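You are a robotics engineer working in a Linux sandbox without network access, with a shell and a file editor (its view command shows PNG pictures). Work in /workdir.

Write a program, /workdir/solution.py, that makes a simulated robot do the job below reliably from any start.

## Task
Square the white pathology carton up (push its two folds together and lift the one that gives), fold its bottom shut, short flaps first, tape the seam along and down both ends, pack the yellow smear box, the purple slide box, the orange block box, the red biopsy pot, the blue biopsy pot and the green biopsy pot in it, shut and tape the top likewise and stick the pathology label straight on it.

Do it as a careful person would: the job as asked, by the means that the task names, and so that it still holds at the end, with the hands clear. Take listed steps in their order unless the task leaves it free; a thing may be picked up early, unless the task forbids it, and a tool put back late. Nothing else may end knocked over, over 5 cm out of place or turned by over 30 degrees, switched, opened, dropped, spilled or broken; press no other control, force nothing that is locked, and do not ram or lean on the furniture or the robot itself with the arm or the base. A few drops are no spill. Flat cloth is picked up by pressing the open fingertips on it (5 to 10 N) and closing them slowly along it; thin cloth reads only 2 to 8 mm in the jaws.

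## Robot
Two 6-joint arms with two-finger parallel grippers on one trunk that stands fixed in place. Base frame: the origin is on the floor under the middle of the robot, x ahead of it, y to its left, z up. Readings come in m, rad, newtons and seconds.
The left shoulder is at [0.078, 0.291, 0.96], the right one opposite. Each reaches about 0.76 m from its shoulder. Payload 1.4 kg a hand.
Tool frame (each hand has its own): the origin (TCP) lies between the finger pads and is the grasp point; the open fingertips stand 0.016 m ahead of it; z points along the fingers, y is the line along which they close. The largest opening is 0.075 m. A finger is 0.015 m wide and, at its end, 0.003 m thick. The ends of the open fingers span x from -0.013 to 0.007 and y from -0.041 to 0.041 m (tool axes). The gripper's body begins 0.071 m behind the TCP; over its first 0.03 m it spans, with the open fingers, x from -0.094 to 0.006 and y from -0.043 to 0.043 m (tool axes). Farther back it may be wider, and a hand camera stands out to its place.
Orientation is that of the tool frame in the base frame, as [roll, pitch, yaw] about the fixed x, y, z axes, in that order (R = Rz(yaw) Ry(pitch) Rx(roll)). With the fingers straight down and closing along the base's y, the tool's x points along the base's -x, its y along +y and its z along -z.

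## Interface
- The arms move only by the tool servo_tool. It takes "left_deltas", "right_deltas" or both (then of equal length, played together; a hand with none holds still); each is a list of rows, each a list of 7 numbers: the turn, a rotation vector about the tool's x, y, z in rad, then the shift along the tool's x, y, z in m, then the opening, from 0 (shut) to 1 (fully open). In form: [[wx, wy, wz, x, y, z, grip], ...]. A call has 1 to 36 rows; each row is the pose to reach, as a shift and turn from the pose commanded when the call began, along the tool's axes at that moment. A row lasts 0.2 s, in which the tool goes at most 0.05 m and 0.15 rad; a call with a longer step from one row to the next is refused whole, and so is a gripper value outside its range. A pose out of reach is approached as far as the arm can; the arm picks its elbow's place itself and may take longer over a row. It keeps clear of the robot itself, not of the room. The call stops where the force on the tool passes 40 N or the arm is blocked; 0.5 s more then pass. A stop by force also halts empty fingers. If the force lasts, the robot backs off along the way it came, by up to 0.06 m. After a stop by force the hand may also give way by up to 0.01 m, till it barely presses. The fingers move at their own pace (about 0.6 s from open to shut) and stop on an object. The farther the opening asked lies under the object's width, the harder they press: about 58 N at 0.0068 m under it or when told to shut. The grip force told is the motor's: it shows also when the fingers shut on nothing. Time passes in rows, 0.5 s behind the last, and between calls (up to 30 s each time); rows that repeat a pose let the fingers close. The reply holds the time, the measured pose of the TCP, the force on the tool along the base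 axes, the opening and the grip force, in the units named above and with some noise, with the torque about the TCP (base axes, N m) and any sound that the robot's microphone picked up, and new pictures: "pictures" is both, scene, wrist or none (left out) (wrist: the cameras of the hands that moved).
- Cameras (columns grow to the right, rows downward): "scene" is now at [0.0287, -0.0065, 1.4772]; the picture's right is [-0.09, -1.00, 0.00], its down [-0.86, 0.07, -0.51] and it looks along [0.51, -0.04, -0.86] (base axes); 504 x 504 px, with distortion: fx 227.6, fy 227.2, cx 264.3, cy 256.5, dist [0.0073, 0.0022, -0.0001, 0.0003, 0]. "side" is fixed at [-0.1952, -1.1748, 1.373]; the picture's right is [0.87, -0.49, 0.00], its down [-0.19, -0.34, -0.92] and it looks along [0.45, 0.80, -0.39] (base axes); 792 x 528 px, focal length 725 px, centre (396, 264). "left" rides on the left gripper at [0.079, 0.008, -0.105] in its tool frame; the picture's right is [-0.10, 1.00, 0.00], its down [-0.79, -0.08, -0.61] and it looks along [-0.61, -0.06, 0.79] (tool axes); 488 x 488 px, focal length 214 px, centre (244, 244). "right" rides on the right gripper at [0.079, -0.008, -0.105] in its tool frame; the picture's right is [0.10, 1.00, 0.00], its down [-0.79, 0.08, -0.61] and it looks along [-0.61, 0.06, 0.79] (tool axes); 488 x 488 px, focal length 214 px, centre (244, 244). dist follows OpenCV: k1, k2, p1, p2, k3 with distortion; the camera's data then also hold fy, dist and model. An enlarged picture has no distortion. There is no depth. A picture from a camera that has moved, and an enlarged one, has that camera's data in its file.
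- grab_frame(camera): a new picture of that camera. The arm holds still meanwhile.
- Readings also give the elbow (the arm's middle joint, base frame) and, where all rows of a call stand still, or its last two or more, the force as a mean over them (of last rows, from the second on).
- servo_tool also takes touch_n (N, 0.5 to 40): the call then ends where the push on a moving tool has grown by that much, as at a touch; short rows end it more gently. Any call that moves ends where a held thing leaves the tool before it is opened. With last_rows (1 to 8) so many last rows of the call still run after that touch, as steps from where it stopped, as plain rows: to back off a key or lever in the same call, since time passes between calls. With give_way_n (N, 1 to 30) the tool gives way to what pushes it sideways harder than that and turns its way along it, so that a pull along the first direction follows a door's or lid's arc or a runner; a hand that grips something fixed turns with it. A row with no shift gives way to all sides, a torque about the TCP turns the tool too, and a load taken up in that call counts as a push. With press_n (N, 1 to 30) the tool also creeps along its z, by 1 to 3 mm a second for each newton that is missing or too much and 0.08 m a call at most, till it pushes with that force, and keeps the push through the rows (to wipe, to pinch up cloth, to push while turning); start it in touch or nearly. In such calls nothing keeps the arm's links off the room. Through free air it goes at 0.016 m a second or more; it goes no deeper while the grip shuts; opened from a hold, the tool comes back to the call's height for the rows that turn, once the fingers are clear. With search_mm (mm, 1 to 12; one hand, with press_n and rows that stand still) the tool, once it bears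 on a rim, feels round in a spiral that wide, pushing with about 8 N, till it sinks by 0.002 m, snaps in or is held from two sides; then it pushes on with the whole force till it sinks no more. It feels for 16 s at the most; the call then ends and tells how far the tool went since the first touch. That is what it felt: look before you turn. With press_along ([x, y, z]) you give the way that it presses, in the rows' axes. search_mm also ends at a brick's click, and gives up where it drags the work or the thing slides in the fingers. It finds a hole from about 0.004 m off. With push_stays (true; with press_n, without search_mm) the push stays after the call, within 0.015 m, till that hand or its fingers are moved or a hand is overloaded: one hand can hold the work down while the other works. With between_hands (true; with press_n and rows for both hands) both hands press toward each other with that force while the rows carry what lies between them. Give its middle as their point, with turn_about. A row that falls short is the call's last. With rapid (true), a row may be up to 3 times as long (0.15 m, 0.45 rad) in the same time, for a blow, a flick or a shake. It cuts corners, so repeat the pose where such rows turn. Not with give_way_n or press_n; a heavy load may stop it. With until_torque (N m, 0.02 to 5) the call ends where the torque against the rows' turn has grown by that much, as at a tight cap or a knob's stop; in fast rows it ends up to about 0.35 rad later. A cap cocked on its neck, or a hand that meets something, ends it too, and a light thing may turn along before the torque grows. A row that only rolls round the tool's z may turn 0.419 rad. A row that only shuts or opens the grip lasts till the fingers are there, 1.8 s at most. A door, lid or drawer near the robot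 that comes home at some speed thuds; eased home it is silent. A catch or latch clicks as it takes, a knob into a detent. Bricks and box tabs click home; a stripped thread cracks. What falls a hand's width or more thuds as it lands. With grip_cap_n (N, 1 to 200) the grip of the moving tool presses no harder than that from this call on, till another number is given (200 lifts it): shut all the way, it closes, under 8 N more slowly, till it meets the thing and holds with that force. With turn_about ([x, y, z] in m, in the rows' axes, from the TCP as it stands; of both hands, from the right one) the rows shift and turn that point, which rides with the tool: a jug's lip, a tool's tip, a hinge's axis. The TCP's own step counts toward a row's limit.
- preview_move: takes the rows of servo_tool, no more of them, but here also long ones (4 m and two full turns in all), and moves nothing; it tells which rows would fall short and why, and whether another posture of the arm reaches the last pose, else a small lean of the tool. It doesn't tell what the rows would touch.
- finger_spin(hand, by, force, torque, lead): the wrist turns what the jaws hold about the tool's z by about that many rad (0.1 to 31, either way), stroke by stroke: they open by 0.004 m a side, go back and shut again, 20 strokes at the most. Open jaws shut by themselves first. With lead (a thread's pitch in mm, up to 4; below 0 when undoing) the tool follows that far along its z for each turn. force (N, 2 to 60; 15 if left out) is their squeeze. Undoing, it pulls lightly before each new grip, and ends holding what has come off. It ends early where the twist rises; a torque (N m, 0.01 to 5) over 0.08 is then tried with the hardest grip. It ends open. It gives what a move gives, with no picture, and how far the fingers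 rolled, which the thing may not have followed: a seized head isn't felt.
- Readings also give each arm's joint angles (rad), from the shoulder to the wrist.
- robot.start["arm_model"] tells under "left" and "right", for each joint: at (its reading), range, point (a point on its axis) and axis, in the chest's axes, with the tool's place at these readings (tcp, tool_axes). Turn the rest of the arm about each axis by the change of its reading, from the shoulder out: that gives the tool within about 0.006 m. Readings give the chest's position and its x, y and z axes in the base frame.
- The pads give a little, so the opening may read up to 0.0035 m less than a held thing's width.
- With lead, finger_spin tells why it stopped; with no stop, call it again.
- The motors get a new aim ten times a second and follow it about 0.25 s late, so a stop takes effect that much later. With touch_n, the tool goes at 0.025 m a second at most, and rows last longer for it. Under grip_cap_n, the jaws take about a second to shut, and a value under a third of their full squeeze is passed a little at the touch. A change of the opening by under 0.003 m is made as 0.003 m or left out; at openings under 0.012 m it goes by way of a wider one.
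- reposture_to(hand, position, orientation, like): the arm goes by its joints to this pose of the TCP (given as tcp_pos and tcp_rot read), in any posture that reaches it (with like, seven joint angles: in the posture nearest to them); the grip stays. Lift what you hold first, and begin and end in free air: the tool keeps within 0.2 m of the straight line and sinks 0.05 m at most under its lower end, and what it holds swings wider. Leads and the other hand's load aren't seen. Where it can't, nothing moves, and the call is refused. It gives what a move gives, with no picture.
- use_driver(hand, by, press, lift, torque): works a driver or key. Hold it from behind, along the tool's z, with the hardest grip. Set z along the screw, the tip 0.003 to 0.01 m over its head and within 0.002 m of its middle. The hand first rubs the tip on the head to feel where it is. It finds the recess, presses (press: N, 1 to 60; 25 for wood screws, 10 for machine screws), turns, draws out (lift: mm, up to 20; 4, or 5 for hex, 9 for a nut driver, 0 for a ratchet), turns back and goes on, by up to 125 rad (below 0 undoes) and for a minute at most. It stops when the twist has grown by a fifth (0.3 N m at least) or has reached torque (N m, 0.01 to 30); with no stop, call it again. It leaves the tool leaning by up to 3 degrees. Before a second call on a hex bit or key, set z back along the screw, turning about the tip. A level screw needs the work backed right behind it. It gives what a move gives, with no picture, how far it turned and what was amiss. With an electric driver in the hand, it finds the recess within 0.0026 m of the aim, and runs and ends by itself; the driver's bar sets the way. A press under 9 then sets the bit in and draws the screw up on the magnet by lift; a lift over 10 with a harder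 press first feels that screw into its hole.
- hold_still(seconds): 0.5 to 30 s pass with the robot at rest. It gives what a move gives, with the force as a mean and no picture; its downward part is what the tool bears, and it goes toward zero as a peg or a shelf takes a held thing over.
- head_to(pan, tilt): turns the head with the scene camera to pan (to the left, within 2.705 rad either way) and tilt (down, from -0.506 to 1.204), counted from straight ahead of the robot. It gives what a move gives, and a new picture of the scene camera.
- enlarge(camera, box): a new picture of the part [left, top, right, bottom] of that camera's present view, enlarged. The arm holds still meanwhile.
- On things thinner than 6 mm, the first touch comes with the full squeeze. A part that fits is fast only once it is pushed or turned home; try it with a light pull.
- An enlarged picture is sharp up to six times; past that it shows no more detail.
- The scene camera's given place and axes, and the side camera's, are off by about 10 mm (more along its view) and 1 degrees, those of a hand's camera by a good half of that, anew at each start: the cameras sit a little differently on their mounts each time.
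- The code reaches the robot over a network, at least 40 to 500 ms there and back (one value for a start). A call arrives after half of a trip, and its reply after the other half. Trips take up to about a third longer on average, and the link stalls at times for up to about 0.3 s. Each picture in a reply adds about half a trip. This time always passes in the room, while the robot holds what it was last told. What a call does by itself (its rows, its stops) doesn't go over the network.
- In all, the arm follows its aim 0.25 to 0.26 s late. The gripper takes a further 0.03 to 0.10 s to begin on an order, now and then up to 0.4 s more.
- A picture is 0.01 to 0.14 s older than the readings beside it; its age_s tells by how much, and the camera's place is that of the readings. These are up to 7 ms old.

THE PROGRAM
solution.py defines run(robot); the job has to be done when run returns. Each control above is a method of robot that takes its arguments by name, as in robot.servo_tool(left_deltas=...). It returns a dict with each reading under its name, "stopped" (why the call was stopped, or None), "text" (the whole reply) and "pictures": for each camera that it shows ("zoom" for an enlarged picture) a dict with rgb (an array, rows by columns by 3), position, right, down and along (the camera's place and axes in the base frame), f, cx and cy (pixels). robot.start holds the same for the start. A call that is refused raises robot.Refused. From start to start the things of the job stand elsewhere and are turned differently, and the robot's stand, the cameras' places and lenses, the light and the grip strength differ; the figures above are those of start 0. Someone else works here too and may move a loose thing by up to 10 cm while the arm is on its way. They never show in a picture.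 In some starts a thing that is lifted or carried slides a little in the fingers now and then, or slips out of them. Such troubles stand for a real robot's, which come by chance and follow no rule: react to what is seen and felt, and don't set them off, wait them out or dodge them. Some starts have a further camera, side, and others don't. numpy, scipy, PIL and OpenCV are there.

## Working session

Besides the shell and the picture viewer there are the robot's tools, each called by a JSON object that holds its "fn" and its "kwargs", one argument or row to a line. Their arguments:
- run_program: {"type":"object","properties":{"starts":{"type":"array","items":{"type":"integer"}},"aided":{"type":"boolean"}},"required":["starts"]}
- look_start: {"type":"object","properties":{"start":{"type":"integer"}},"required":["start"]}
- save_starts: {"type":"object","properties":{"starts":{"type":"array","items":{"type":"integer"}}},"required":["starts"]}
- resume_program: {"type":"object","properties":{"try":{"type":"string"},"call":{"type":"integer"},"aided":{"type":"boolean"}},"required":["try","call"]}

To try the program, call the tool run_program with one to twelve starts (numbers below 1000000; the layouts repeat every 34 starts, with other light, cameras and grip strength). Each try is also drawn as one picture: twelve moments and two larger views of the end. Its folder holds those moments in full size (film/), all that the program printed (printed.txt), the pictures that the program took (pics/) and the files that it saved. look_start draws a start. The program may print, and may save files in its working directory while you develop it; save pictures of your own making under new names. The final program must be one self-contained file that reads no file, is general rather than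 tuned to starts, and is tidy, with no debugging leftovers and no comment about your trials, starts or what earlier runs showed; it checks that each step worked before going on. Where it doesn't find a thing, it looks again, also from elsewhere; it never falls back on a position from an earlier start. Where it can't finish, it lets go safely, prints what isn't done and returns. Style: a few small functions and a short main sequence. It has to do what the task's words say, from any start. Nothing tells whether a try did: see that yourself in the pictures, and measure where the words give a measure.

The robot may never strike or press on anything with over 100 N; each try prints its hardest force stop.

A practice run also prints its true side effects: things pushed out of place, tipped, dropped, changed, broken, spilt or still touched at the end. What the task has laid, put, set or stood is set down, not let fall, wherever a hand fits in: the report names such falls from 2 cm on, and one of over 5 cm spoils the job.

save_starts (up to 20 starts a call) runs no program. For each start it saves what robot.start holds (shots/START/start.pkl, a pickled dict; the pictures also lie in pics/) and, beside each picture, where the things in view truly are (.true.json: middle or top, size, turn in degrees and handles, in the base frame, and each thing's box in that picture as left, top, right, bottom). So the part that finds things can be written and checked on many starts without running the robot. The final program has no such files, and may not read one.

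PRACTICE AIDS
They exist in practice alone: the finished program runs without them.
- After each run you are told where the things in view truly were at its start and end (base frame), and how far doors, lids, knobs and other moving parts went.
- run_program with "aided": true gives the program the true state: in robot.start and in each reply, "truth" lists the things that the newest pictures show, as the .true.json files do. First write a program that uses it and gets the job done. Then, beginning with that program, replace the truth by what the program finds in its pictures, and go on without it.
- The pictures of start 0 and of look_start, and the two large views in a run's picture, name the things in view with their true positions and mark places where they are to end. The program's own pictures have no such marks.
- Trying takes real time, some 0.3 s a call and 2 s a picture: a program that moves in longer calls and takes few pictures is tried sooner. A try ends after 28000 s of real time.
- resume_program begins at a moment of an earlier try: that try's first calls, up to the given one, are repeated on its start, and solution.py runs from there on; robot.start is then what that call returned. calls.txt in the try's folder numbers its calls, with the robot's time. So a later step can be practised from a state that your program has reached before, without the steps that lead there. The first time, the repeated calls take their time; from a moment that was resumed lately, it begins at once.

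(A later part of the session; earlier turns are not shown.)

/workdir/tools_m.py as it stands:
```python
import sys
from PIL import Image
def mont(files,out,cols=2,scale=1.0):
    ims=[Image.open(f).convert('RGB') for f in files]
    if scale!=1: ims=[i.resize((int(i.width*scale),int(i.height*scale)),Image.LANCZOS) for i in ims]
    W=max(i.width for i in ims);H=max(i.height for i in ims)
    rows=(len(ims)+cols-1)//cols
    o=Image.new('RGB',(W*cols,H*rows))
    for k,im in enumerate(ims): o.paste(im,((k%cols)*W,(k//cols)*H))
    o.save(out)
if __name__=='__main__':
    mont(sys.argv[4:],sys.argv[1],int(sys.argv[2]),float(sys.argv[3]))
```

```bash
cd /workdir && grep -n "^def " src/c_job.py | head -60; grep -n "def touch_folds" -A150 src/c_job.py
```

```text
10:def approach(bot, find, poses, close_up=lambda: None, known=None):
23:def put_down(bot, h, p, R, grip):
36:def withdraw(bot):
54:def slide_flat(bot, scene):
78:def swung(flat, a):
83:def diagonal(a):
87:def touch_folds(bot, scene, height):
113:def lift_fold(bot, flat, gape, most):
136:def square_up(bot, scene):
170:def overturn(bot, scene, move, goal):
186:def stand_up(bot, scene, rim):
231:def on_flap(hinge, inward, R, a, force, grip=0, radius=0.057):
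238:def spread_long_flaps(bot, scene):
250:def plough(bot, scene, h, side):
275:def fold_short_flaps(bot, scene):
304:def pinched(box, side, a, back=0, down=0):
311:def pinch(bot, scene, h, pose):
320:def let_go(bot, h):
326:def shift_box(bot, scene, place, within=0.025, swing=0, avoid=()):
364:def press_short_flaps(bot, box):
377:def fold_long_flap(bot, scene, side):
397:def fold_long_flaps(bot, scene):
408:def hold_shut(bot, scene):
432:def clasped(p, angle, share=0, gap=0, force=5):
440:def clasp_place(bot, box):
445:def clasp(bot, scene):
459:def carry_clasped(bot, steps, speed=0.05):
466:def unclasp(bot, p, angle, share):
470:def tip_over(bot, scene):
494:def slide_clasped(bot, scene, box):
503:def turn_box(bot, scene):
87:def touch_folds(bot, scene, height):
88-    """Set the left fingertips on the table against one fold, and a right fingertip against the other, so high over the table."""
89-    left, right = bot.arm['left'], bot.arm['right']
90-
91-    def at_folds(flat, z=0.05):
92-        frames = {tilt: turn(np.radians(tilt) * flat.U) @ lean(flat.U, flat.V, 20) for tilt in (-38, -32, -26, 16)}
93-        tilt = max((-38, -32, -26), key=lambda tilt: bot.leeway('left', [(flat.at(0, 0.197, 0.003), frames[tilt])], 0, ['carton']) - tilt / 2500)
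94-        return {'left': (flat.at(0, 0.197, z + 0.003), frames[tilt], 0), 'right': (flat.at(0, -0.198, z) + swung(flat, scene.gape), frames[16], 1)}
95-
96-    left.tip, right.tip = np.array([0.002, -0.003, 0.016]), np.array([0.002, -0.0375, 0.016])
97-    flat = approach(bot, scene.find_flat, at_folds)
98-    bot.both([at_folds(flat, 0.02)])
99-    bot.settle()
100-    bot.move({h: [pose, (None, None, None, -3 * Z)] for h, pose in at_folds(flat, 0).items()}, speed=0.03)
101-    pl, pr = np.r_[left.goal[:2], left.at[2]], np.r_[right.goal[:2], right.at[2] + height]
102-    for inward in (0.001, 0.005, 0.01, 0.015, 0.021):
103-        bot.go('right', pr + inward * flat.V, push=NO_PUSH, speed=0.02)
104-        for _ in range(2):
105-            if abs(right.at[2] - pr[2]) > 0.001:
106-                bot.settle('right', within=0, tries=1)
107-    bot.go('left', pl - 0.004 * flat.V, speed=0.015)
108-    bot.move({'left': [(None, None, None, -4 * flat.V - 2 * Z)], 'right': [(None, None, None, 4 * flat.V)]}, speed=0.03)
109-    dev('say', 'touch', np.linalg.norm(right.at - left.at), right.at[2] - pr[2], left.at[2], pr[2], np.degrees(np.arcsin(left.R[:, 2] @ flat.V)), flat.values, scene.gape)
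110-    return flat
111-
112-
113-def lift_fold(bot, flat, gape, most):
114-    """Push the two folds together and lift the right one, with less force as the carton gives. Tells where that fold lay."""
115-    left, right = bot.arm['left'], bot.arm['right']
116-    start, excess = right.at - swung(flat, gape), np.linalg.norm(right.at - left.at) - diagonal(gape)
117-    most = min(most, 0.15 / right.softness(flat.V))
118-    steps = [(gape + min(0.7 * force, 11), force) for force in np.linspace(8, most, 6)] + [(a, most) for a in (16, 22, 29, 37, 46, 55) if a > gape + 12]
119-
120-    def gives(a, force):
121-        p = start + swung(flat, a) - 0.012 * Z * np.clip(a / 45 - 0.2, 0, 1)
122-        push = force * unit(np.r_[right.at[:2], p[2]] - left.at)
123-        bot.move({'left': [(None, None, None, push * [1, 1, 0] - 3 * Z)], 'right': [(p, None, None, -push)]}, speed=0.04)
124-        slip = diagonal(a) + excess - np.linalg.norm(right.at - left.at) - 0.0007 * (force - 4)
125-        dev('gape', a, force, slip, right.at - start)
126-        return -0.02 < slip < 0.018
127-
128-    if abs(excess) < 0.016 and all(gives(a, min(force, 5.6 / sind(a))) for a, force in steps):
129-        return start
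130-    bot.move({'left': [(None, None, None, -2 * flat.V - 2 * Z)], 'right': [(None, None, None, 2 * flat.V)]})
131-    bot.move({'left': [(left.at, None, None, NO_PUSH)], 'right': [(start + swung(flat, gape + 4), None, None, flat.V)]}, speed=0.06)
132-    bot.move({'left': [(left.goal + 0.01 * flat.V,)], 'right': [(right.goal - 0.02 * flat.V, None, None, NO_PUSH)]}, speed=0.06)
133-    raise Trouble('the carton does not open')
134-
135-
136-def square_up(bot, scene):
137-    """Open the carton and fold it past square, as it springs back."""
138-    def fold(a, along, down):
139-        return start + swung(flat, a) - 0.012 * Z, None, None, along * flat.V - down * Z
140-
141-    slide_flat(bot, scene)
142-    height, force = ((0.0075, 22), (0.006, 26), (0.009, 26))[bot.tries % 3]
143-    flat = touch_folds(bot, scene, height)
144-    scene.pried = True
145-    start = lift_fold(bot, flat, scene.gape, force)
146-    angles = [a for a in range(60, 96, 5) if a > scene.gape + 10]
147-    bot.move({'left': [(None, None, None, -2 * flat.V - 3 * Z)], 'right': [fold(a, max(2, 10 - a / 10), (a - 47) / 6) for a in angles]}, speed=0.06)
148-    bot.go('right', *fold(98, 0.5, 10))
149-    dev('square')
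150-    bot.move({'left': [(None, None, None, NO_PUSH), (bot.arm['left'].goal + 0.03 * flat.V + 0.04 * Z,)]})
151-    scene.expect_box(flat.moved(0, 0.075).raised(LYING))
152-    try:
153-        bot.park('left')
154-        bot.move({'right': [fold(a, 0, 10) for a in range(100, 121, 5)]}, speed=0.06)
155-        bot.move({'right': [fold(a, 0, 8) for a in range(125, 141, 5)]}, speed=0.06, rest=30)
156-        dev('overfolded')
157-        bot.move({'right': [fold(a, 0, 2) for a in range(140, 84, -5)]}, speed=0.08)
158-        bot.move({'right': [(fold(a, 0, 0)[0] + way, None, None, NO_PUSH) for a, way in ((85, 0.005 * Z), (75, 0.012 * Z), (85, 0.05 * (Z - flat.V)))]}, speed=0.05)
159-        bot.park()
160-        dev('left')
161-        scene.find_box()
162-        if abs(scene.skew) > 12:
163-            raise Trouble('the carton springs back')
164-    except Trouble:
165-        scene.gape = 70
166-        scene.expect_box(flat)
167-        raise
168-
169-
170-def overturn(bot, scene, move, goal):
171-    """Make a move that is to leave the carton at the goal with its open end showing, and see which way up it is then."""
172-    before = scene.box, scene.flaps
173-    try:
174-        move()
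175-        scene.expect_box(goal)
176-        bot.park()
177-    except Trouble as trouble:
178-        dev('retry', trouble)
179-        with contextlib.suppress(Trouble):
180-            withdraw(bot)
181-    if not scene.shows_box(goal, np.zeros(4)):
182-        scene.shows_box(*before)
183-        raise Trouble('the carton has not turned over')
184-
185-
186-def stand_up(bot, scene, rim):
187-    """Pinch the upper flap at the lying carton's near end, and stand the carton with that end up."""
188-    box = scene.spot(FOLDING.raised(rim), np.vstack([STANDING, grid([-0.135], [-0.04, 0.04], [0])]), 15)
189-
190-    def way(tube, side, pitch, skew, steep):
191-        def across(U, pitch):
192-            return frame(sind(pitch) * U - cosd(pitch) * Z, side * np.cross(Z, U))
193-
194-        def tilted(share, up):
195-            tall, a = rim - TABLE + 0.068, share * (32 + 8 * steep if rim == UPTURNED else 20)
196-            p = box.at(0.153 * cosd(a) - tall * sind(a) - 0.0765, 0, TABLE - rim + tall * cosd(a) + 0.153 * sind(a) + up)
197-            return p, across(box.U, np.interp(share, [0, 1], [40, 38] if steep else [25, 30]))
198-
199-        R = across(tube.U, pitch)
200-        p = tube.at(-0.0505, 0, 0) - 0.056 * R[:, 2]
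201-        low, inward = p - 0.044 * cosd(pitch) * Z, 0.4 * side * max(-side * p[1], 0) * np.array([0, 1, 0])
202-        poses = [(low - 0.04 * tube.U, R), (low, R), (p, R), (p + 0.11 * Z + inward, R), tilted(1, 0.025), tilted(1, -0.002)]
203-        return [(p, R @ turn([0, np.radians(skew), 0])) for p, R in poses + [tilted(share, -0.005) for share in (0.7, 0.45, 0.25, 0.05)]]
204-
205-    def carry():
206-        scene.find_box()
207-        holds = [(h, side, pitch, skew, steep) for pitch in (55, 62, 68, 50) for steep in (0, 1) for skew in (0, 20, -20) for h, side in ENDS[::-1]]
208-        merits = [min(0.008, bot.leeway(h, way(scene.box, *hold), 1, ['carton'])) - k / 5000 for k, (h, *hold) in enumerate(holds)]
209-        h, *hold = holds[np.argmax(merits)]
210-        dev('stand', h, hold, max(merits))
211-        if max(merits) < -0.5:
212-            raise NoWay('the carton is out of reach')
213-        arm = bot.arm[h]
214-        poses = way(approach(bot, scene.find_box, lambda tube: {h: (*way(tube, *hold)[0], 1)}, known=scene.box), *hold)
215-        bot.move({h: poses[1:3]}, speed=0.06)
216-        bot.go(h, grip=0, rest=7, grip_cap_n=20)
217-        bot.move({h: poses[3:5]}, speed=0.12)
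218-        dev('carried')
219-        bot.move({h: poses[5:6]}, speed=0.04)
220-        dev('down')
221-        bot.release(h, 0.4)
222-        dev('released')
223-        bot.move({h: [(*pose, grip) for pose, grip in zip(poses[6:], (0.4, 0.4, 0.6, 0.8))]}, speed=0.06)
224-        dev('stood')
225-        bot.go(h, arm.goal - 0.06 * arm.R[:, 2], speed=0.08)
226-
227-    bot.use(np.zeros(3))
228-    overturn(bot, scene, carry, box)
229-
230-
231-def on_flap(hinge, inward, R, a, force, grip=0, radius=0.057):
232-    """The fingertip's waypoint for pressing a flap to a degrees from upright."""
233-    along, out = sind(a) * inward + cosd(a) * Z, sind(a) * Z - cosd(a) * inward
234-    gap = 0.002 + 0.0095 * abs(R[:, 0] @ out) + 0.003 * abs(R[:, 1] @ out)
235-    return hinge + radius * along + gap * out, R, grip, -force * out
236-
237-
```

View /tmp/L.png

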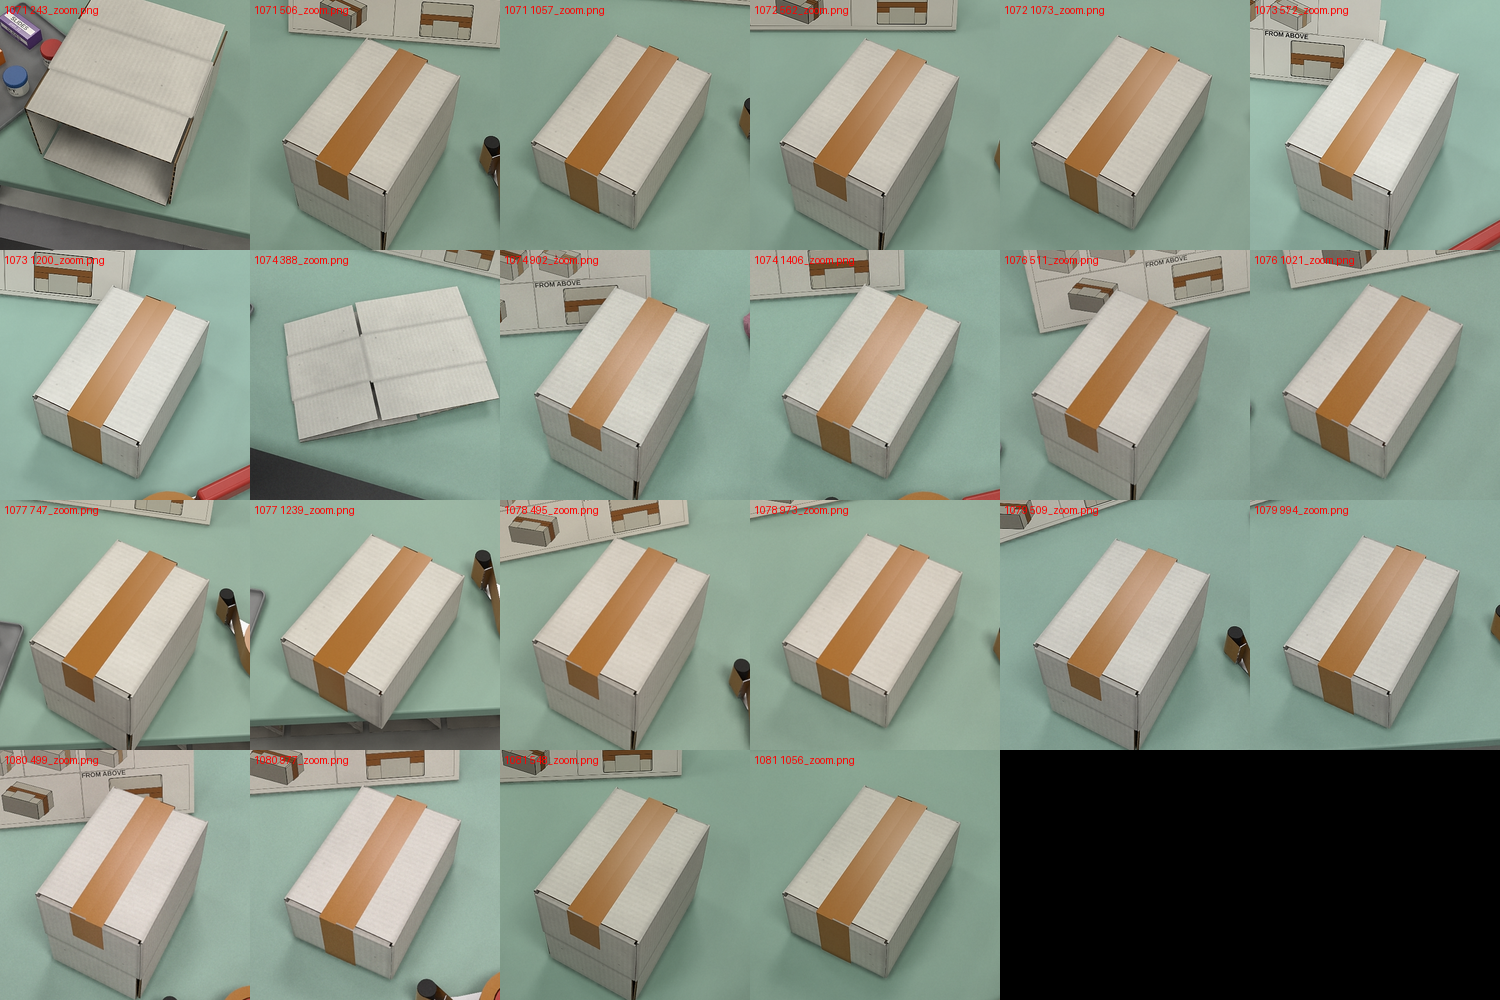

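```bash
cd /workdir && files=""; for s in 1071 1072 1073 1074 1076 1077 1078 1079 1080 1081; do files="$files $(ls runs/138_start$s/pics/*_zoom.png | sort -t/ -k4 -n | tail -1)"; done; echo $files; python tools_m.py /tmp/m.png 4 0.75 $files; cat ends.py
```

```text
runs/138_start1071/pics/1171_zoom.png runs/138_start1072/pics/1187_zoom.png runs/138_start1073/pics/1329_zoom.png runs/138_start1074/pics/1521_zoom.png runs/138_start1076/pics/1129_zoom.png runs/138_start1077/pics/1351_zoom.png runs/138_start1078/pics/1088_zoom.png runs/138_start1079/pics/1107_zoom.png runs/138_start1080/pics/1082_zoom.png runs/138_start1081/pics/1165_zoom.png
import sys
from PIL import Image, ImageDraw
import glob,os,json,numpy as np
ds=sorted(glob.glob(f'runs/{sys.argv[1]}_start*'))
num=lambda f:int(os.path.basename(f).split('_')[0])
L=[];R=[]
for d in ds:
    fs=sorted(glob.glob(d+'/pics/*.png'),key=num)
    gaps=[k+1 for k in range(len(fs)-1) if num(fs[k+1])-num(fs[k])>50]
    for g in gaps: L.append((d[-4:],fs[g+3]))
    if gaps: R+= [(d[-4:],f) for f in fs[gaps[-1]:] if 'right' in f][:1]
def sheet(items,out,cols,s,crop=None):
    o=Image.new('RGB',(s*cols,s*((len(items)+cols-1)//cols)))
    for k,(n,f) in enumerate(items):
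        im=Image.open(f).convert('RGB')
        if crop: im=im.crop(crop)
        im=im.resize((s,s),Image.LANCZOS); ImageDraw.Draw(im).text((4,4),n+' '+os.path.basename(f),fill=(255,0,0))
        o.paste(im,(k%cols*s,k//cols*s))
    o.save(out)
sheet(L,'/tmp/L.png',6,250,(40,70,470,500)); sheet(R,'/tmp/R.png',4,360)
```

View /tmp/m.png

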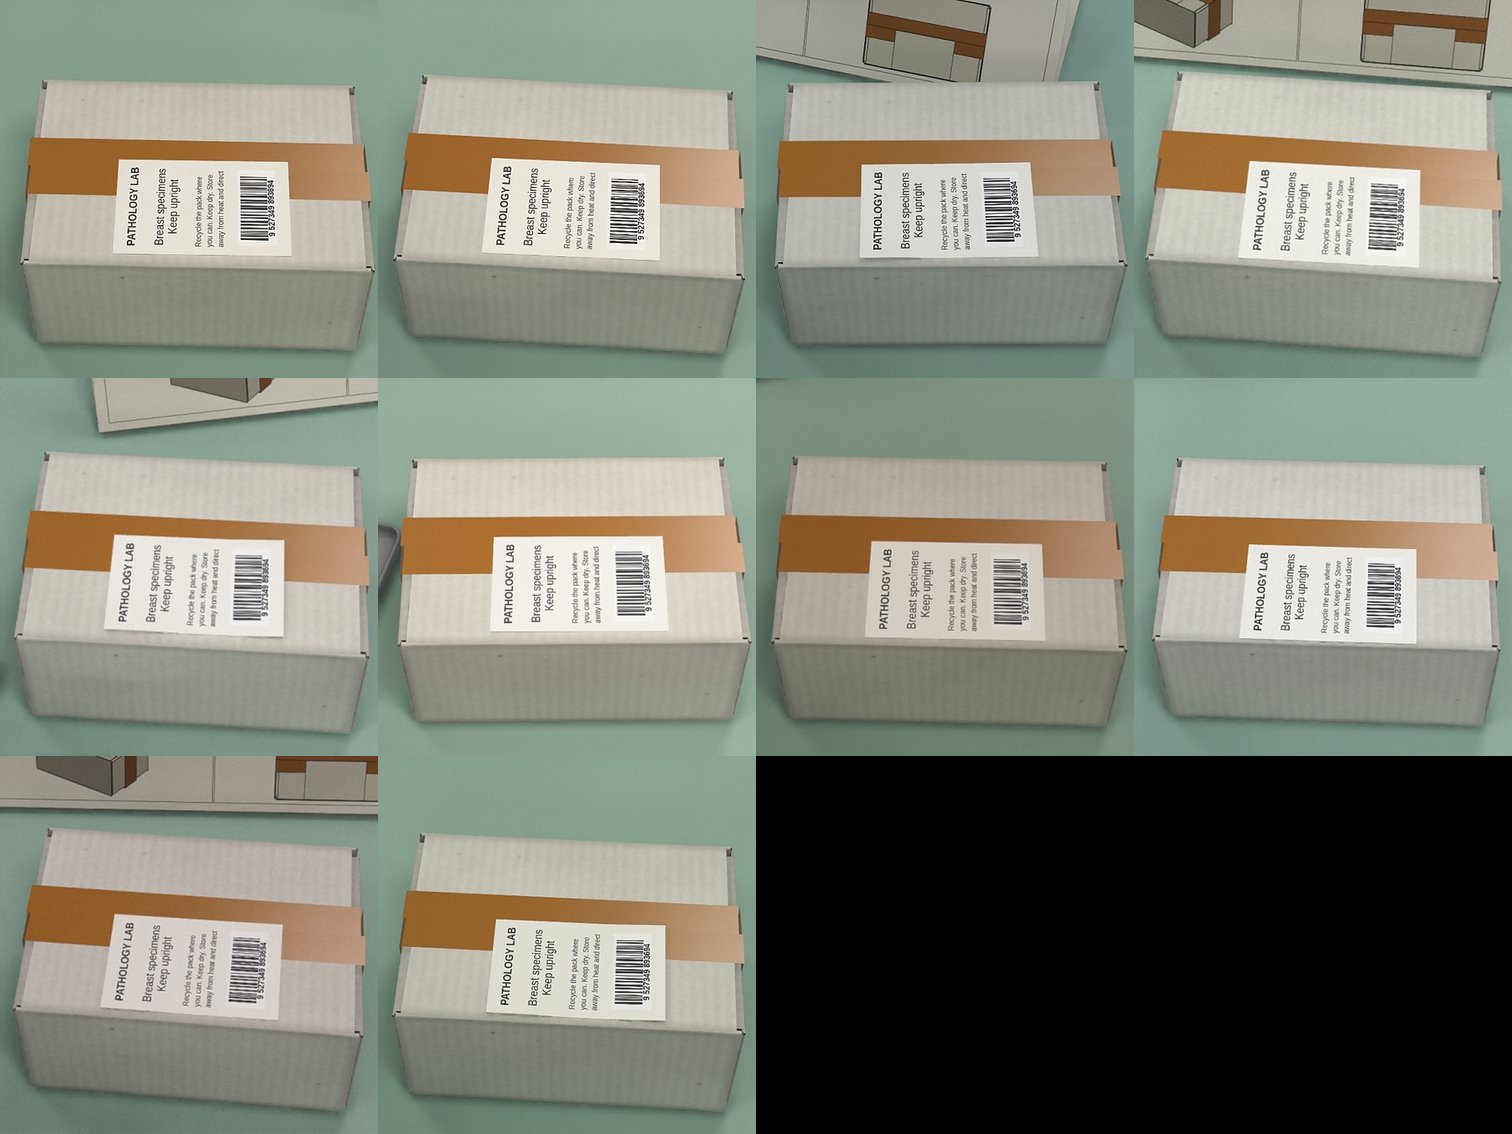

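```bash
cd /workdir && sed -n 1,86p src/c_job.py; ls -d runs/13[5-9]* runs/14* 2>/dev/null; for d in $(ls -d runs/139* runs/14[0-9]_* 2>/dev/null); do echo $d; grep -E "touch|gape|retry" $d/log.txt | head -40; done
```

```text
# ---------------------------------------------------------------- the carton

TIP = np.array([-0.0035, 0, 0.016])
FOLDING, CLOSING = Pose((0.425, 0), 20, 0), Pose((0.488, -0.025), 62, 0)
TAPING, LABELLING = Pose((0.486, -0.04), 57, 0), Pose((0.49, 0), 10, 0)


def approach(bot, find, poses, close_up=lambda: None, known=None):
    """Bring hands to the poses (p, R, grip) that belong to a thing, and look again from there until it stays where it is."""
    thing, before = known or find(), None
    for _ in range(5):
        for h, pose in poses(thing).items():
            bot.travel(h, *pose[:3])
        if before is not None and thing.off(before) < 0.025:
            bot.settle(*poses(thing), tries=3)
            return thing
        before, thing = thing, close_up() or find()
    raise Trouble('a thing does not stay in its place')


def put_down(bot, h, p, R, grip):
    """Set what a hand holds down, with the tool at this pose, and let go of it."""
    arm = bot.arm[h]
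    arm.tip = np.zeros(3)
    bot.travel(h, p + 0.035 * Z, R, speed=0.15)
    bot.settle(h)
    bot.go(h, p + 0.003 * Z, speed=0.05)
    arm.drop()
    bot.move({h: [(p,), (p, R)]}, rest=0)
    bot.release(h, grip)
    bot.go(h, p + 0.06 * Z)


def withdraw(bot):
    """Lift what is held, stop pressing, let go, put the held things back (but for the label) and bring the hands aside."""
    for h, arm in sorted(bot.arm.items(), key=lambda item: -item[1].weight):
        arm.restart()
        if not arm.holds(arm.span):
            arm.drop()
        if not len(arm.cargo):
            bot.release(h, arm.grip or min(1, arm.width / 0.075 + 0.25))
        for step in [0.035 * Z] * 4 if arm.weight else [0.004 * Z - 0.02 * arm.R[:, 2]] * 3:
            with contextlib.suppress(NoWay):
                bot.go(h, arm.goal + step, speed=0.08, rest=0)
    bot.park()
    for h, arm in bot.arm.items():
        if arm.weight:
            put_down(bot, h, *arm.source, min(1, (arm.span + 0.025) / 0.075))
    bot.park()


def slide_flat(bot, scene):
    """Press on the flat carton with both hands and slide it to where they can get at its folds."""
    needs = np.vstack([patch(0.1, 0.16), grid([-0.03, 0.015], [0.198, -0.208], [0])])
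    goal = scene.spot(Pose((0.42, 0), 5, TABLE), needs, 30, 16)

    def pressing(flat, share=0, z=None, force=0):
        swing, z = np.clip(goal.angle - flat.angle, -45, 45), z or 0.05 + 0.15 * sind(scene.gape)
        halfway, line = (Pose(flat.top + t * (goal.top - flat.top), swing * (t - 0.5), TABLE) for t in (share / 2, share))
        pitches = {s: np.interp(halfway.at(0, 0.1 * s, 0)[0], [0.28, 0.38, 0.52, 0.62], [-10, 25, 25, 40]) for _, s in ENDS}
        return {h: (line.at(0, 0.1 * s, z), lean(line.U, -s * line.V, pitches[s], 20), 0, -force * Z) for h, s in ENDS}

    for _ in range(5):
        flat = scene.find_flat()
        if scene.gape > 20 or flat.off(goal) < 0.035 and np.diff(scene.lack(np.array([goal.values, flat.values]), needs)) < 0.006:
            return
        bot.use(TIP)
        flat = approach(bot, scene.find_flat, pressing, known=flat)
        beyond = 1 + 0.005 / flat.off(goal)
        bot.both([pressing(flat, 0, 0.009), pressing(flat, 0, 0.009, 6)], speed=0.04)
        bot.both([pressing(flat, share, 0.009, 6) for share in (0.3, 0.7, beyond)], speed=0.05)
        bot.both([pressing(flat, beyond, 0.009), pressing(flat, beyond)], speed=0.08)
        scene.expect_box(Pose(goal.top, flat.angle + np.clip(goal.angle - flat.angle, -45, 45), TABLE))


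def swung(flat, a):
    """How far the right fold has moved when the carton is a degrees open."""
    return 0.15 * ((1 - cosd(a)) * flat.V + sind(a) * Z)


def diagonal(a):
    return np.hypot(0.22 + 0.15 * cosd(a), 0.15 * sind(a))


runs/135_start1070
runs/136_start1069
runs/137_start1063
runs/138_start1071
runs/138_start1072
runs/138_start1073
runs/138_start1074
runs/138_start1075
runs/138_start1076
runs/138_start1077
runs/138_start1078
runs/138_start1079
runs/138_start1080
runs/138_start1081
runs/139_start1063
runs/139_start1074
runs/139_start1075
runs/139_start1077
runs/139_start1063
   touch 0.366 0.001 0.743 0.749 -29.865 [ 0.441 -0.03   5.38 ] 0.0
   fit 21 gape 0.90/132 [435 -14 6 0] 
   fit 23 gape 0.95/92 [435 -14 6 1] 
   fit 27 gape 0.89/122 [430 -23 5 0] 
   touch 0.366 -0.0 0.743 0.748 -29.865 [ 0.43  -0.023  5.015] 0.0
runs/139_start1074
   touch 0.371 0.001 0.744 0.747 -35.347 [ 0.42   0.093 26.114] 0.0
   touch 0.37 0.003 0.744 0.746 -29.865 [ 0.42   0.09  26.618] 0.0
   fit 51 gape 0.93/125 [422 96 27 0] 
   touch 0.371 0.001 0.744 0.749 -35.347 [ 0.422  0.096 27.071] 0.0
runs/139_start1075
   touch 0.376 -0.0 0.748 0.748 -35.347 [ 0.453 -0.022 -2.495] -0.0
runs/139_start1077
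   touch 0.365 0.001 0.743 0.748 -29.865 [ 0.51  -0.083  4.245] 0.0
```

```bash
cd /workdir && for s in 1063 1074 1075 1077; do echo == $s; cut -c1-170 runs/139_start$s/log.txt | tail -32; done; for s in 1074 1075 1077; do echo == $s; cat runs/138_start$s/printed.txt | head -14; done; grep -n "def spot" -A32 src/*.py | cut -c1-200; grep -n "def lack" -A16 src/*.py | cut -c1-200
```

```text
== 1063

== survey 50
[l 0.84 [-8 2 -4] [-12 5 11 29 -20 46] [9 3 3]] 
== calL 98
[r 0.93 [0 4 -8] [6 2 5 -31 16 18] [-9 -3 6]] 
== calR 146
   fit 15 flat car 0.89/131 [486 -43 7 0] 
   fit 16 flat car 0.93/94 [486 -43 7 0] 
   fit 17 flat car 0.85/80 [441 -29 5 0] 
   fit 18 flat car 0.83/81 [441 -30 5 0] 
   fit 19 flat car 0.88/124 [441 -30 5 0] 
   touch 0.366 0.001 0.743 0.749 -29.865 [ 0.441 -0.03   5.38 ] 0.0
   a6 F8 slip-0 z13   a8 F11 slip0 z17   a10 F14 slip0 z22   a11 F16 slip0 z29   a11 F19 slip0 z29   NOTE 192 square ['stopped in row 3 (left hand): the force on the tool
   RETRY 192 square square_u:1457 lift_fol:1440 <genexpr:1440 gives:1435 check_st:387 stopped in row 3 (left hand): the force on the tool passed i
   ASTRAY 204 square right 16 0.0
   ASTRAY 205 square right 5 0.0
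   fit 20 flat car 0.88/132 [435 -14 6 0] 
   fit 21 gape 0.90/132 [435 -14 6 0] 
   ASTRAY 208 square left 10 0.0
   ASTRAY 209 square left 4 0.0
   fit 22 flat car 0.93/92 [435 -14 6 0] 
   fit 23 gape 0.95/92 [435 -14 6 1] 
   fit 24 flat car 0.94/90 [431 -24 5 0] 
   fit 25 flat car 0.94/90 [430 -24 5 0] 
   fit 26 flat car 0.89/122 [430 -23 5 0] 
   fit 27 gape 0.89/122 [430 -23 5 0] 
   touch 0.366 -0.0 0.743 0.748 -29.865 [ 0.43  -0.023  5.015] 0.0
   a6 F8 slip0 z12   a8 F12 slip-0 z18   a11 F15 slip-1 z23   a11 F19 slip-2 z26   a11 F22 slip-0 z28   a11 F26 slip0 z31   a16 F20 slip-2 z40   a22 F15 slip-2 z53   a29 
   29 overfolded  bbf=-0 btf=-2 bw=45 fbf=0 ftf=0 rbf=0 rtf=0 rw=135 r[-11 -25 7]
   30 left  lbf=0

== square 272
== 1074
   fit 39 flat car 0.97/95 [414 88 23 0] 
   fit 40 flat car 0.95/97 [417 88 24 0] 
   fit 41 flat car 0.97/94 [417 88 24 0] 
   fit 42 flat car 0.97/96 [418 90 26 0] 
   fit 43 flat car 0.97/94 [418 90 26 0] 
   fit 44 flat car 0.96/100 [419 90 27 0] 
   fit 45 flat car 0.97/96 [419 90 27 0] 
   fit 46 flat car 0.97/98 [419 90 27 0] 
   fit 47 flat car 0.93/127 [420 90 27 0] 
   touch 0.37 0.003 0.744 0.746 -29.865 [ 0.42   0.09  26.618] 0.0
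   a6 F8 slip-0 z17   a8 F11 slip-0 z26   a10 F14 slip-1 z27   a11 F17 slip-1 z29   a11 F20 slip-1 z31   a11 F24 slip-1 z32   a16 F20 slip-4 z40   a22 F15 slip-7 z55   a2
   NOTE 380 square ["left hand out of reach, approached as far as the arm can: row 2 (row 2: the arm would meet the robot's body; short by 0.011 m and 0.0 rad)"]
   NOTE 381 square ["left hand out of reach, approached as far as the arm can: row 1 (row 1: the arm would meet the robot's body; short by 0.022 m and 0.0 rad)"]
   NOTE 382 square ["left hand out of reach, approached as far as the arm can: row 1 (row 1: the arm would meet the robot's body; short by 0.013 m and 0.017 rad)"]
   NOTE 383 square ["left hand out of reach, approached as far as the arm can: row 1 (row 1: the arm would meet the robot's body; short by 0.025 m and 0.017 rad)"]
   fit 48 flat car 0.95/132 [422 96 27 0] 
   fit 49 flat car 0.94/132 [422 96 27 0] 
   fit 50 flat car 0.93/125 [422 96 27 0] 
   fit 51 gape 0.93/125 [422 96 27 0] 
   NOTE 407 square ["left hand out of reach, approached as far as the arm can: row 6 (row 6: the arm would meet the robot's body; short by 0.008 m and 0.035 rad)"]
   NOTE 408 square ["left hand out of reach, approached as far as the arm can: row 1 (row 1: the arm would meet the robot's body; short by 0.005 m and 0.017 rad)"]
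   touch 0.371 0.001 0.744 0.749 -35.347 [ 0.422  0.096 27.071] 0.0
   a6 F8 slip-1 z15   a8 F11 slip0 z22   a10 F14 slip1 z31   a11 F17 slip1 z34   a11 F20 slip1 z36   a11 F23 slip3 z42   a16 F20 slip1 z47   a22 F15 slip1 z61   a29 F12 s
   RETRY 427 square square_u:1457 lift_fol:1440 <genexpr:1440 gives:1435 check_st:387 stopped in row 3 (left hand): the force on the tool passed i
   NOTE 430 square ["left hand out of reach, approached as far as the arm can: row 2 (row 2: the arm would meet the robot's body; short by 0.009 m and 0.0 rad)"]
   NOTE 431 square ["left hand out of reach, approached as far as the arm can: row 1 (row 1: the arm would meet the robot's body; short by 0.02 m and 0.0 rad)"]
   NOTE 432 square ["left hand out of reach, approached as far as the arm can: row 1 (row 1: the arm would meet the robot's body; short by 0.032 m and 0.0 rad)"]
   NOTE 433 square ["left hand out of reach, approached as far as the arm can: row 1 (row 1: the arm would meet the robot's body; short by 0.012 m and 0.017 rad)"]
   NOTE 434 square ["left hand out of reach, approached as far as the arm can: row 1 (row 1: the arm would meet the robot's body; short by 0.022 m and 0.017 rad)"]
   ASTRAY 441 square right 11 0.0
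   ASTRAY 442 square right 3 0.0
FAIL square persist:2363 square_u:1457 lift_fol:1440 <genexpr:1440 gives:1435 play:356 check_st:387 stopped in row 3 (left hand): the force on the tool passed its limit a
== 1075
   fit 1 flat car 0.43/127 [452 -377 0 0] 
   fit 2 flat car 0.47/135 [418 -292 -18 0] 
   fit 3 flat car 0.44/108 [586 -670 -9 0] 
   fit 4 flat car 0.46/108 [602 -682 -1 0] 

== survey 50
[l 0.72 [3 -1 1] [-5 -9 6 -8 -4 -12] [-10 11 -2]] 
== calL 97
[r 0.89 [6 -5 -3] [3 -2 2 25 -11 21] [12 -6 -3]] 
== calR 144
   fit 17 flat car 0.97/129 [485 -83 -18 0] 
   fit 18 flat car 0.89/94 [485 -83 -18 0] 
   fit 19 flat car 0.89/89 [453 -22 -2 0] 
   fit 20 flat car 0.92/91 [453 -22 -2 0] 
   fit 21 flat car 0.98/121 [453 -22 -2 0] 
   touch 0.376 -0.0 0.748 0.748 -35.347 [ 0.453 -0.022 -2.495] -0.0
   a6 F8 slip-1 z12   a8 F11 slip-1 z18   a10 F14 slip-1 z25   a11 F16 slip0 z28   a11 F19 slip0 z30   a11 F22 slip1 z32   a16 F20 slip1 z46   a22 F15 slip-0 z56   a29 F1
   23 overfolded  bbf=0 btf=0 bw=45 fbf=0 ftf=0 lw=135 rbf=-0 [0.464, 0.071, 0.742] -92.0 0 r[-6 -12 2]
   24 left  lbf=0 [0.457, 0.07, 0.742] -91.0 0 l[-2 1 3]

== square 214
== 1077
   fit 1 flat car 0.47/129 [501 109 0 0] 
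   fit 2 flat car 0.51/120 [516 39 1 0] 
   fit 3 flat car 0.44/122 [549 -573 90 0] 
   fit 4 flat car 0.41/106 [635 -487 105 0] 

== survey 50
[l 0.84 [3 -5 5] [-10 -2 4 11 6 8] [-6 -10 -1]] 
== calL 97
   ASTRAY 143 calR right 9 0.0
   ASTRAY 144 calR right 1 0.0
[r 0.92 [4 3 -6] [-9 2 3 -29 -29 -47] [-12 -3 3]] 
== calR 146
   fit 16 flat car 0.97/128 [519 -108 -1 0] 
   fit 17 flat car 0.91/96 [519 -108 -1 0] 
   fit 18 flat car 0.92/92 [510 -83 4 0] 
   fit 19 flat car 0.86/92 [510 -83 4 0] 
   fit 20 flat car 0.97/121 [510 -83 4 0] 
   touch 0.365 0.001 0.743 0.748 -29.865 [ 0.51  -0.083  4.245] 0.0
   a6 F8 slip1 z12   a8 F11 slip2 z17   a10 F14 slip2 z22   a11 F16 slip2 z28   a11 F19 slip3 z30   a11 F22 slip3 z31   a16 F20 slip1 z40   a22 F15 slip0 z55   a29 F12 sl
   22 overfolded  bbf=0 btf=0 bw=45 fbf=0 rbf=-0 rtf=-0 rw=135 [0.505, -0.01, 0.742] -87.0 0 l[0 2 3] r[-9 -25 20]
   23 left   [0.509, -0.014, 0.742] -87.0 0 l[0 2 4]

== square 217
== 1074
square_up has not worked: stopped in row 3 (left hand): the force on the tool passed its limit at 40 N (the readings are from after the stop); the commanded pose is now the measured one.
square_up has not worked: the carton does not open.
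square_up has not worked: the carton does not open.
square_up has not worked: the carton does not open.
square_up has not worked: the carton does not open.
Done.
== 1075
square_up has not worked: the carton does not open.
square_up has not worked: the carton does not open.
square_up has not worked: the carton does not open.
square_up has not worked: the carton does not open.
square_up has not worked: the carton does not open.
square_up has not worked: the carton does not open.
square_up has not worked: the carton does not open.
square_up has not worked: the carton does not open.
Stopped: the carton does not open. Not done: squaring the carton up, shutting and taping the bottom, packing, shutting and taping the top, labelling
== 1077
square_up has not worked: stopped in row 3 (left hand): the force on the tool passed its limit at 40 N (the readings are from after the stop); the commanded pose is now the measured one.
square_up has not worked: the carton does not open.
square_up has not worked: the carton does not open.
square_up has not worked: the carton does not open.
Done.
src/b_scene.py:224:    def spot(self, wanted, points=STANDING, swing=0, weight=8, avoid=()):
src/b_scene.py-225-        """The pose next to the wanted one that has room for a thing."""
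src/b_scene.py-226-        line = np.arange(-0.15, 0.151, 0.01)
src/b_scene.py-227-        offsets = grid(line, line, np.arange(-swing, swing + 1, 5))
src/b_scene.py-228-        cost = 12 * ((offsets * [1.3, 1, 0.0025]) ** 2).sum(1) + weight * self.lack(wanted.values + offsets, points, avoid)
src/b_scene.py-229-        values = wanted.values + offsets[cost.argmin()]
src/b_scene.py-230-        return Pose(values, values[2], wanted.top[2])
src/b_scene.py-231-
src/b_scene.py-232-    def calibrate(self):
src/b_scene.py-233-        """Find how the head camera sits on its mount from the outline of the robot's own platform, and its colour cast."""
src/b_scene.py-234-        views = [self.look([0.1, y, 0.85], 0.9, pan) for y, pan in ((0.25, 1.3), (-0.25, -1.3), (0, 0))]
src/b_scene.py-235-
src/b_scene.py-236-        def platform(mount):
src/b_scene.py-237-            for view in views:
src/b_scene.py-238-                view.place(mount)
src/b_scene.py-239-            return outline(rectangle((0.0426, 0, 0.854), (0.1216, 0, 0), (0, 0.4354, 0))), NO_PANELS
src/b_scene.py-240-
src/b_scene.py-241-        turns = np.linspace(-0.05, 0.05, 5)
src/b_scene.py-242-        fits = [fit(platform, np.zeros(6), [0.02] * 3 + [0.03] * 3, views, (24, 16, 10, 6, 3, 3), np.r_[0, 0, 0, a, b, 0]) for a in turns for b in turns]
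src/b_scene.py-243-        self.mounts['scene'], seen, found = max(fits, key=lambda result: result[2].sum() / result[1].sum())
src/b_scene.py-244-        if found.sum() < 0.78 * seen.sum():
src/b_scene.py-245-            raise Trouble('the head camera cannot be calibrated')
src/b_scene.py-246-        middle = self.plan(views[-1], TABLE)[70:150, 100:320]
src/b_scene.py-247-        self.gains['scene'] = np.array([137, 168, 157]) / np.median(middle[hued(middle, 145, 45, 0.09)], 0)
src/b_scene.py-248-
src/b_scene.py-249-    def lookouts(self, h, point, count):
src/b_scene.py-250-        """Tool poses of all kinds from which a hand's camera sees a point."""
src/b_scene.py-251-        arm, chance, postures = self.bot.arm[h], np.random.default_rng(0), []
src/b_scene.py-252-        for yaw, pitch, tilt, far in chance.uniform((-110, -15, -55, 0.24), (110, 75, 55, 0.36), (500, 4)):
src/b_scene.py-253-            R = lean(*yawed(yaw).T[:2], pitch, tilt)
src/b_scene.py-254-            eye = point - far * R @ [-0.5, 0, 0.86]
src/b_scene.py-255-            q = arm.chain.solve(eye - R @ [0.079, 0, -0.105], R) if eye[2] > TABLE + 0.15 else None
src/b_scene.py-256-            if q is not None and arm.chain.slack(q) > 0.1 and self.bot.clearance(h, q, 1) > 0.04:
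src/b_scene.py:218:    def lack(self, places, points, avoid=()):
src/b_scene.py-219-        """For places (x, y, angle) of a thing that covers these points of the table, how much room is wanting."""
src/b_scene.py-220-        avoid = [*avoid, *(self.bot.things[name] for name in GUN if name in self.bot.things)]
src/b_scene.py-221-        firm = (np.abs(points[:, 1]) < 0.5 * points[:, 1].max()) | (np.abs(points[:, 0]) < 0.04)
src/b_scene.py-222-        return (0.035 - self.room(poses_spread(places, points + (TABLE + 0.025) * Z), firm, avoid)).clip(0)
src/b_scene.py-223-
src/b_scene.py-224-    def spot(self, wanted, points=STANDING, swing=0, weight=8, avoid=()):
src/b_scene.py-225-        """The pose next to the wanted one that has room for a thing."""
src/b_scene.py-226-        line = np.arange(-0.15, 0.151, 0.01)
src/b_scene.py-227-        offsets = grid(line, line, np.arange(-swing, swing + 1, 5))
src/b_scene.py-228-        cost = 12 * ((offsets * [1.3, 1, 0.0025]) ** 2).sum(1) + weight * self.lack(wanted.values + offsets, points, avoid)
src/b_scene.py-229-        values = wanted.values + offsets[cost.argmin()]
src/b_scene.py-230-        return Pose(values, values[2], wanted.top[2])
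src/b_scene.py-231-
src/b_scene.py-232-    def calibrate(self):
src/b_scene.py-233-        """Find how the head camera sits on its mount from the outline of the robot's own platform, and its colour cast."""
src/b_scene.py-234-        views = [self.look([0.1, y, 0.85], 0.9, pan) for y, pan in ((0.25, 1.3), (-0.25, -1.3), (0, 0))]
```

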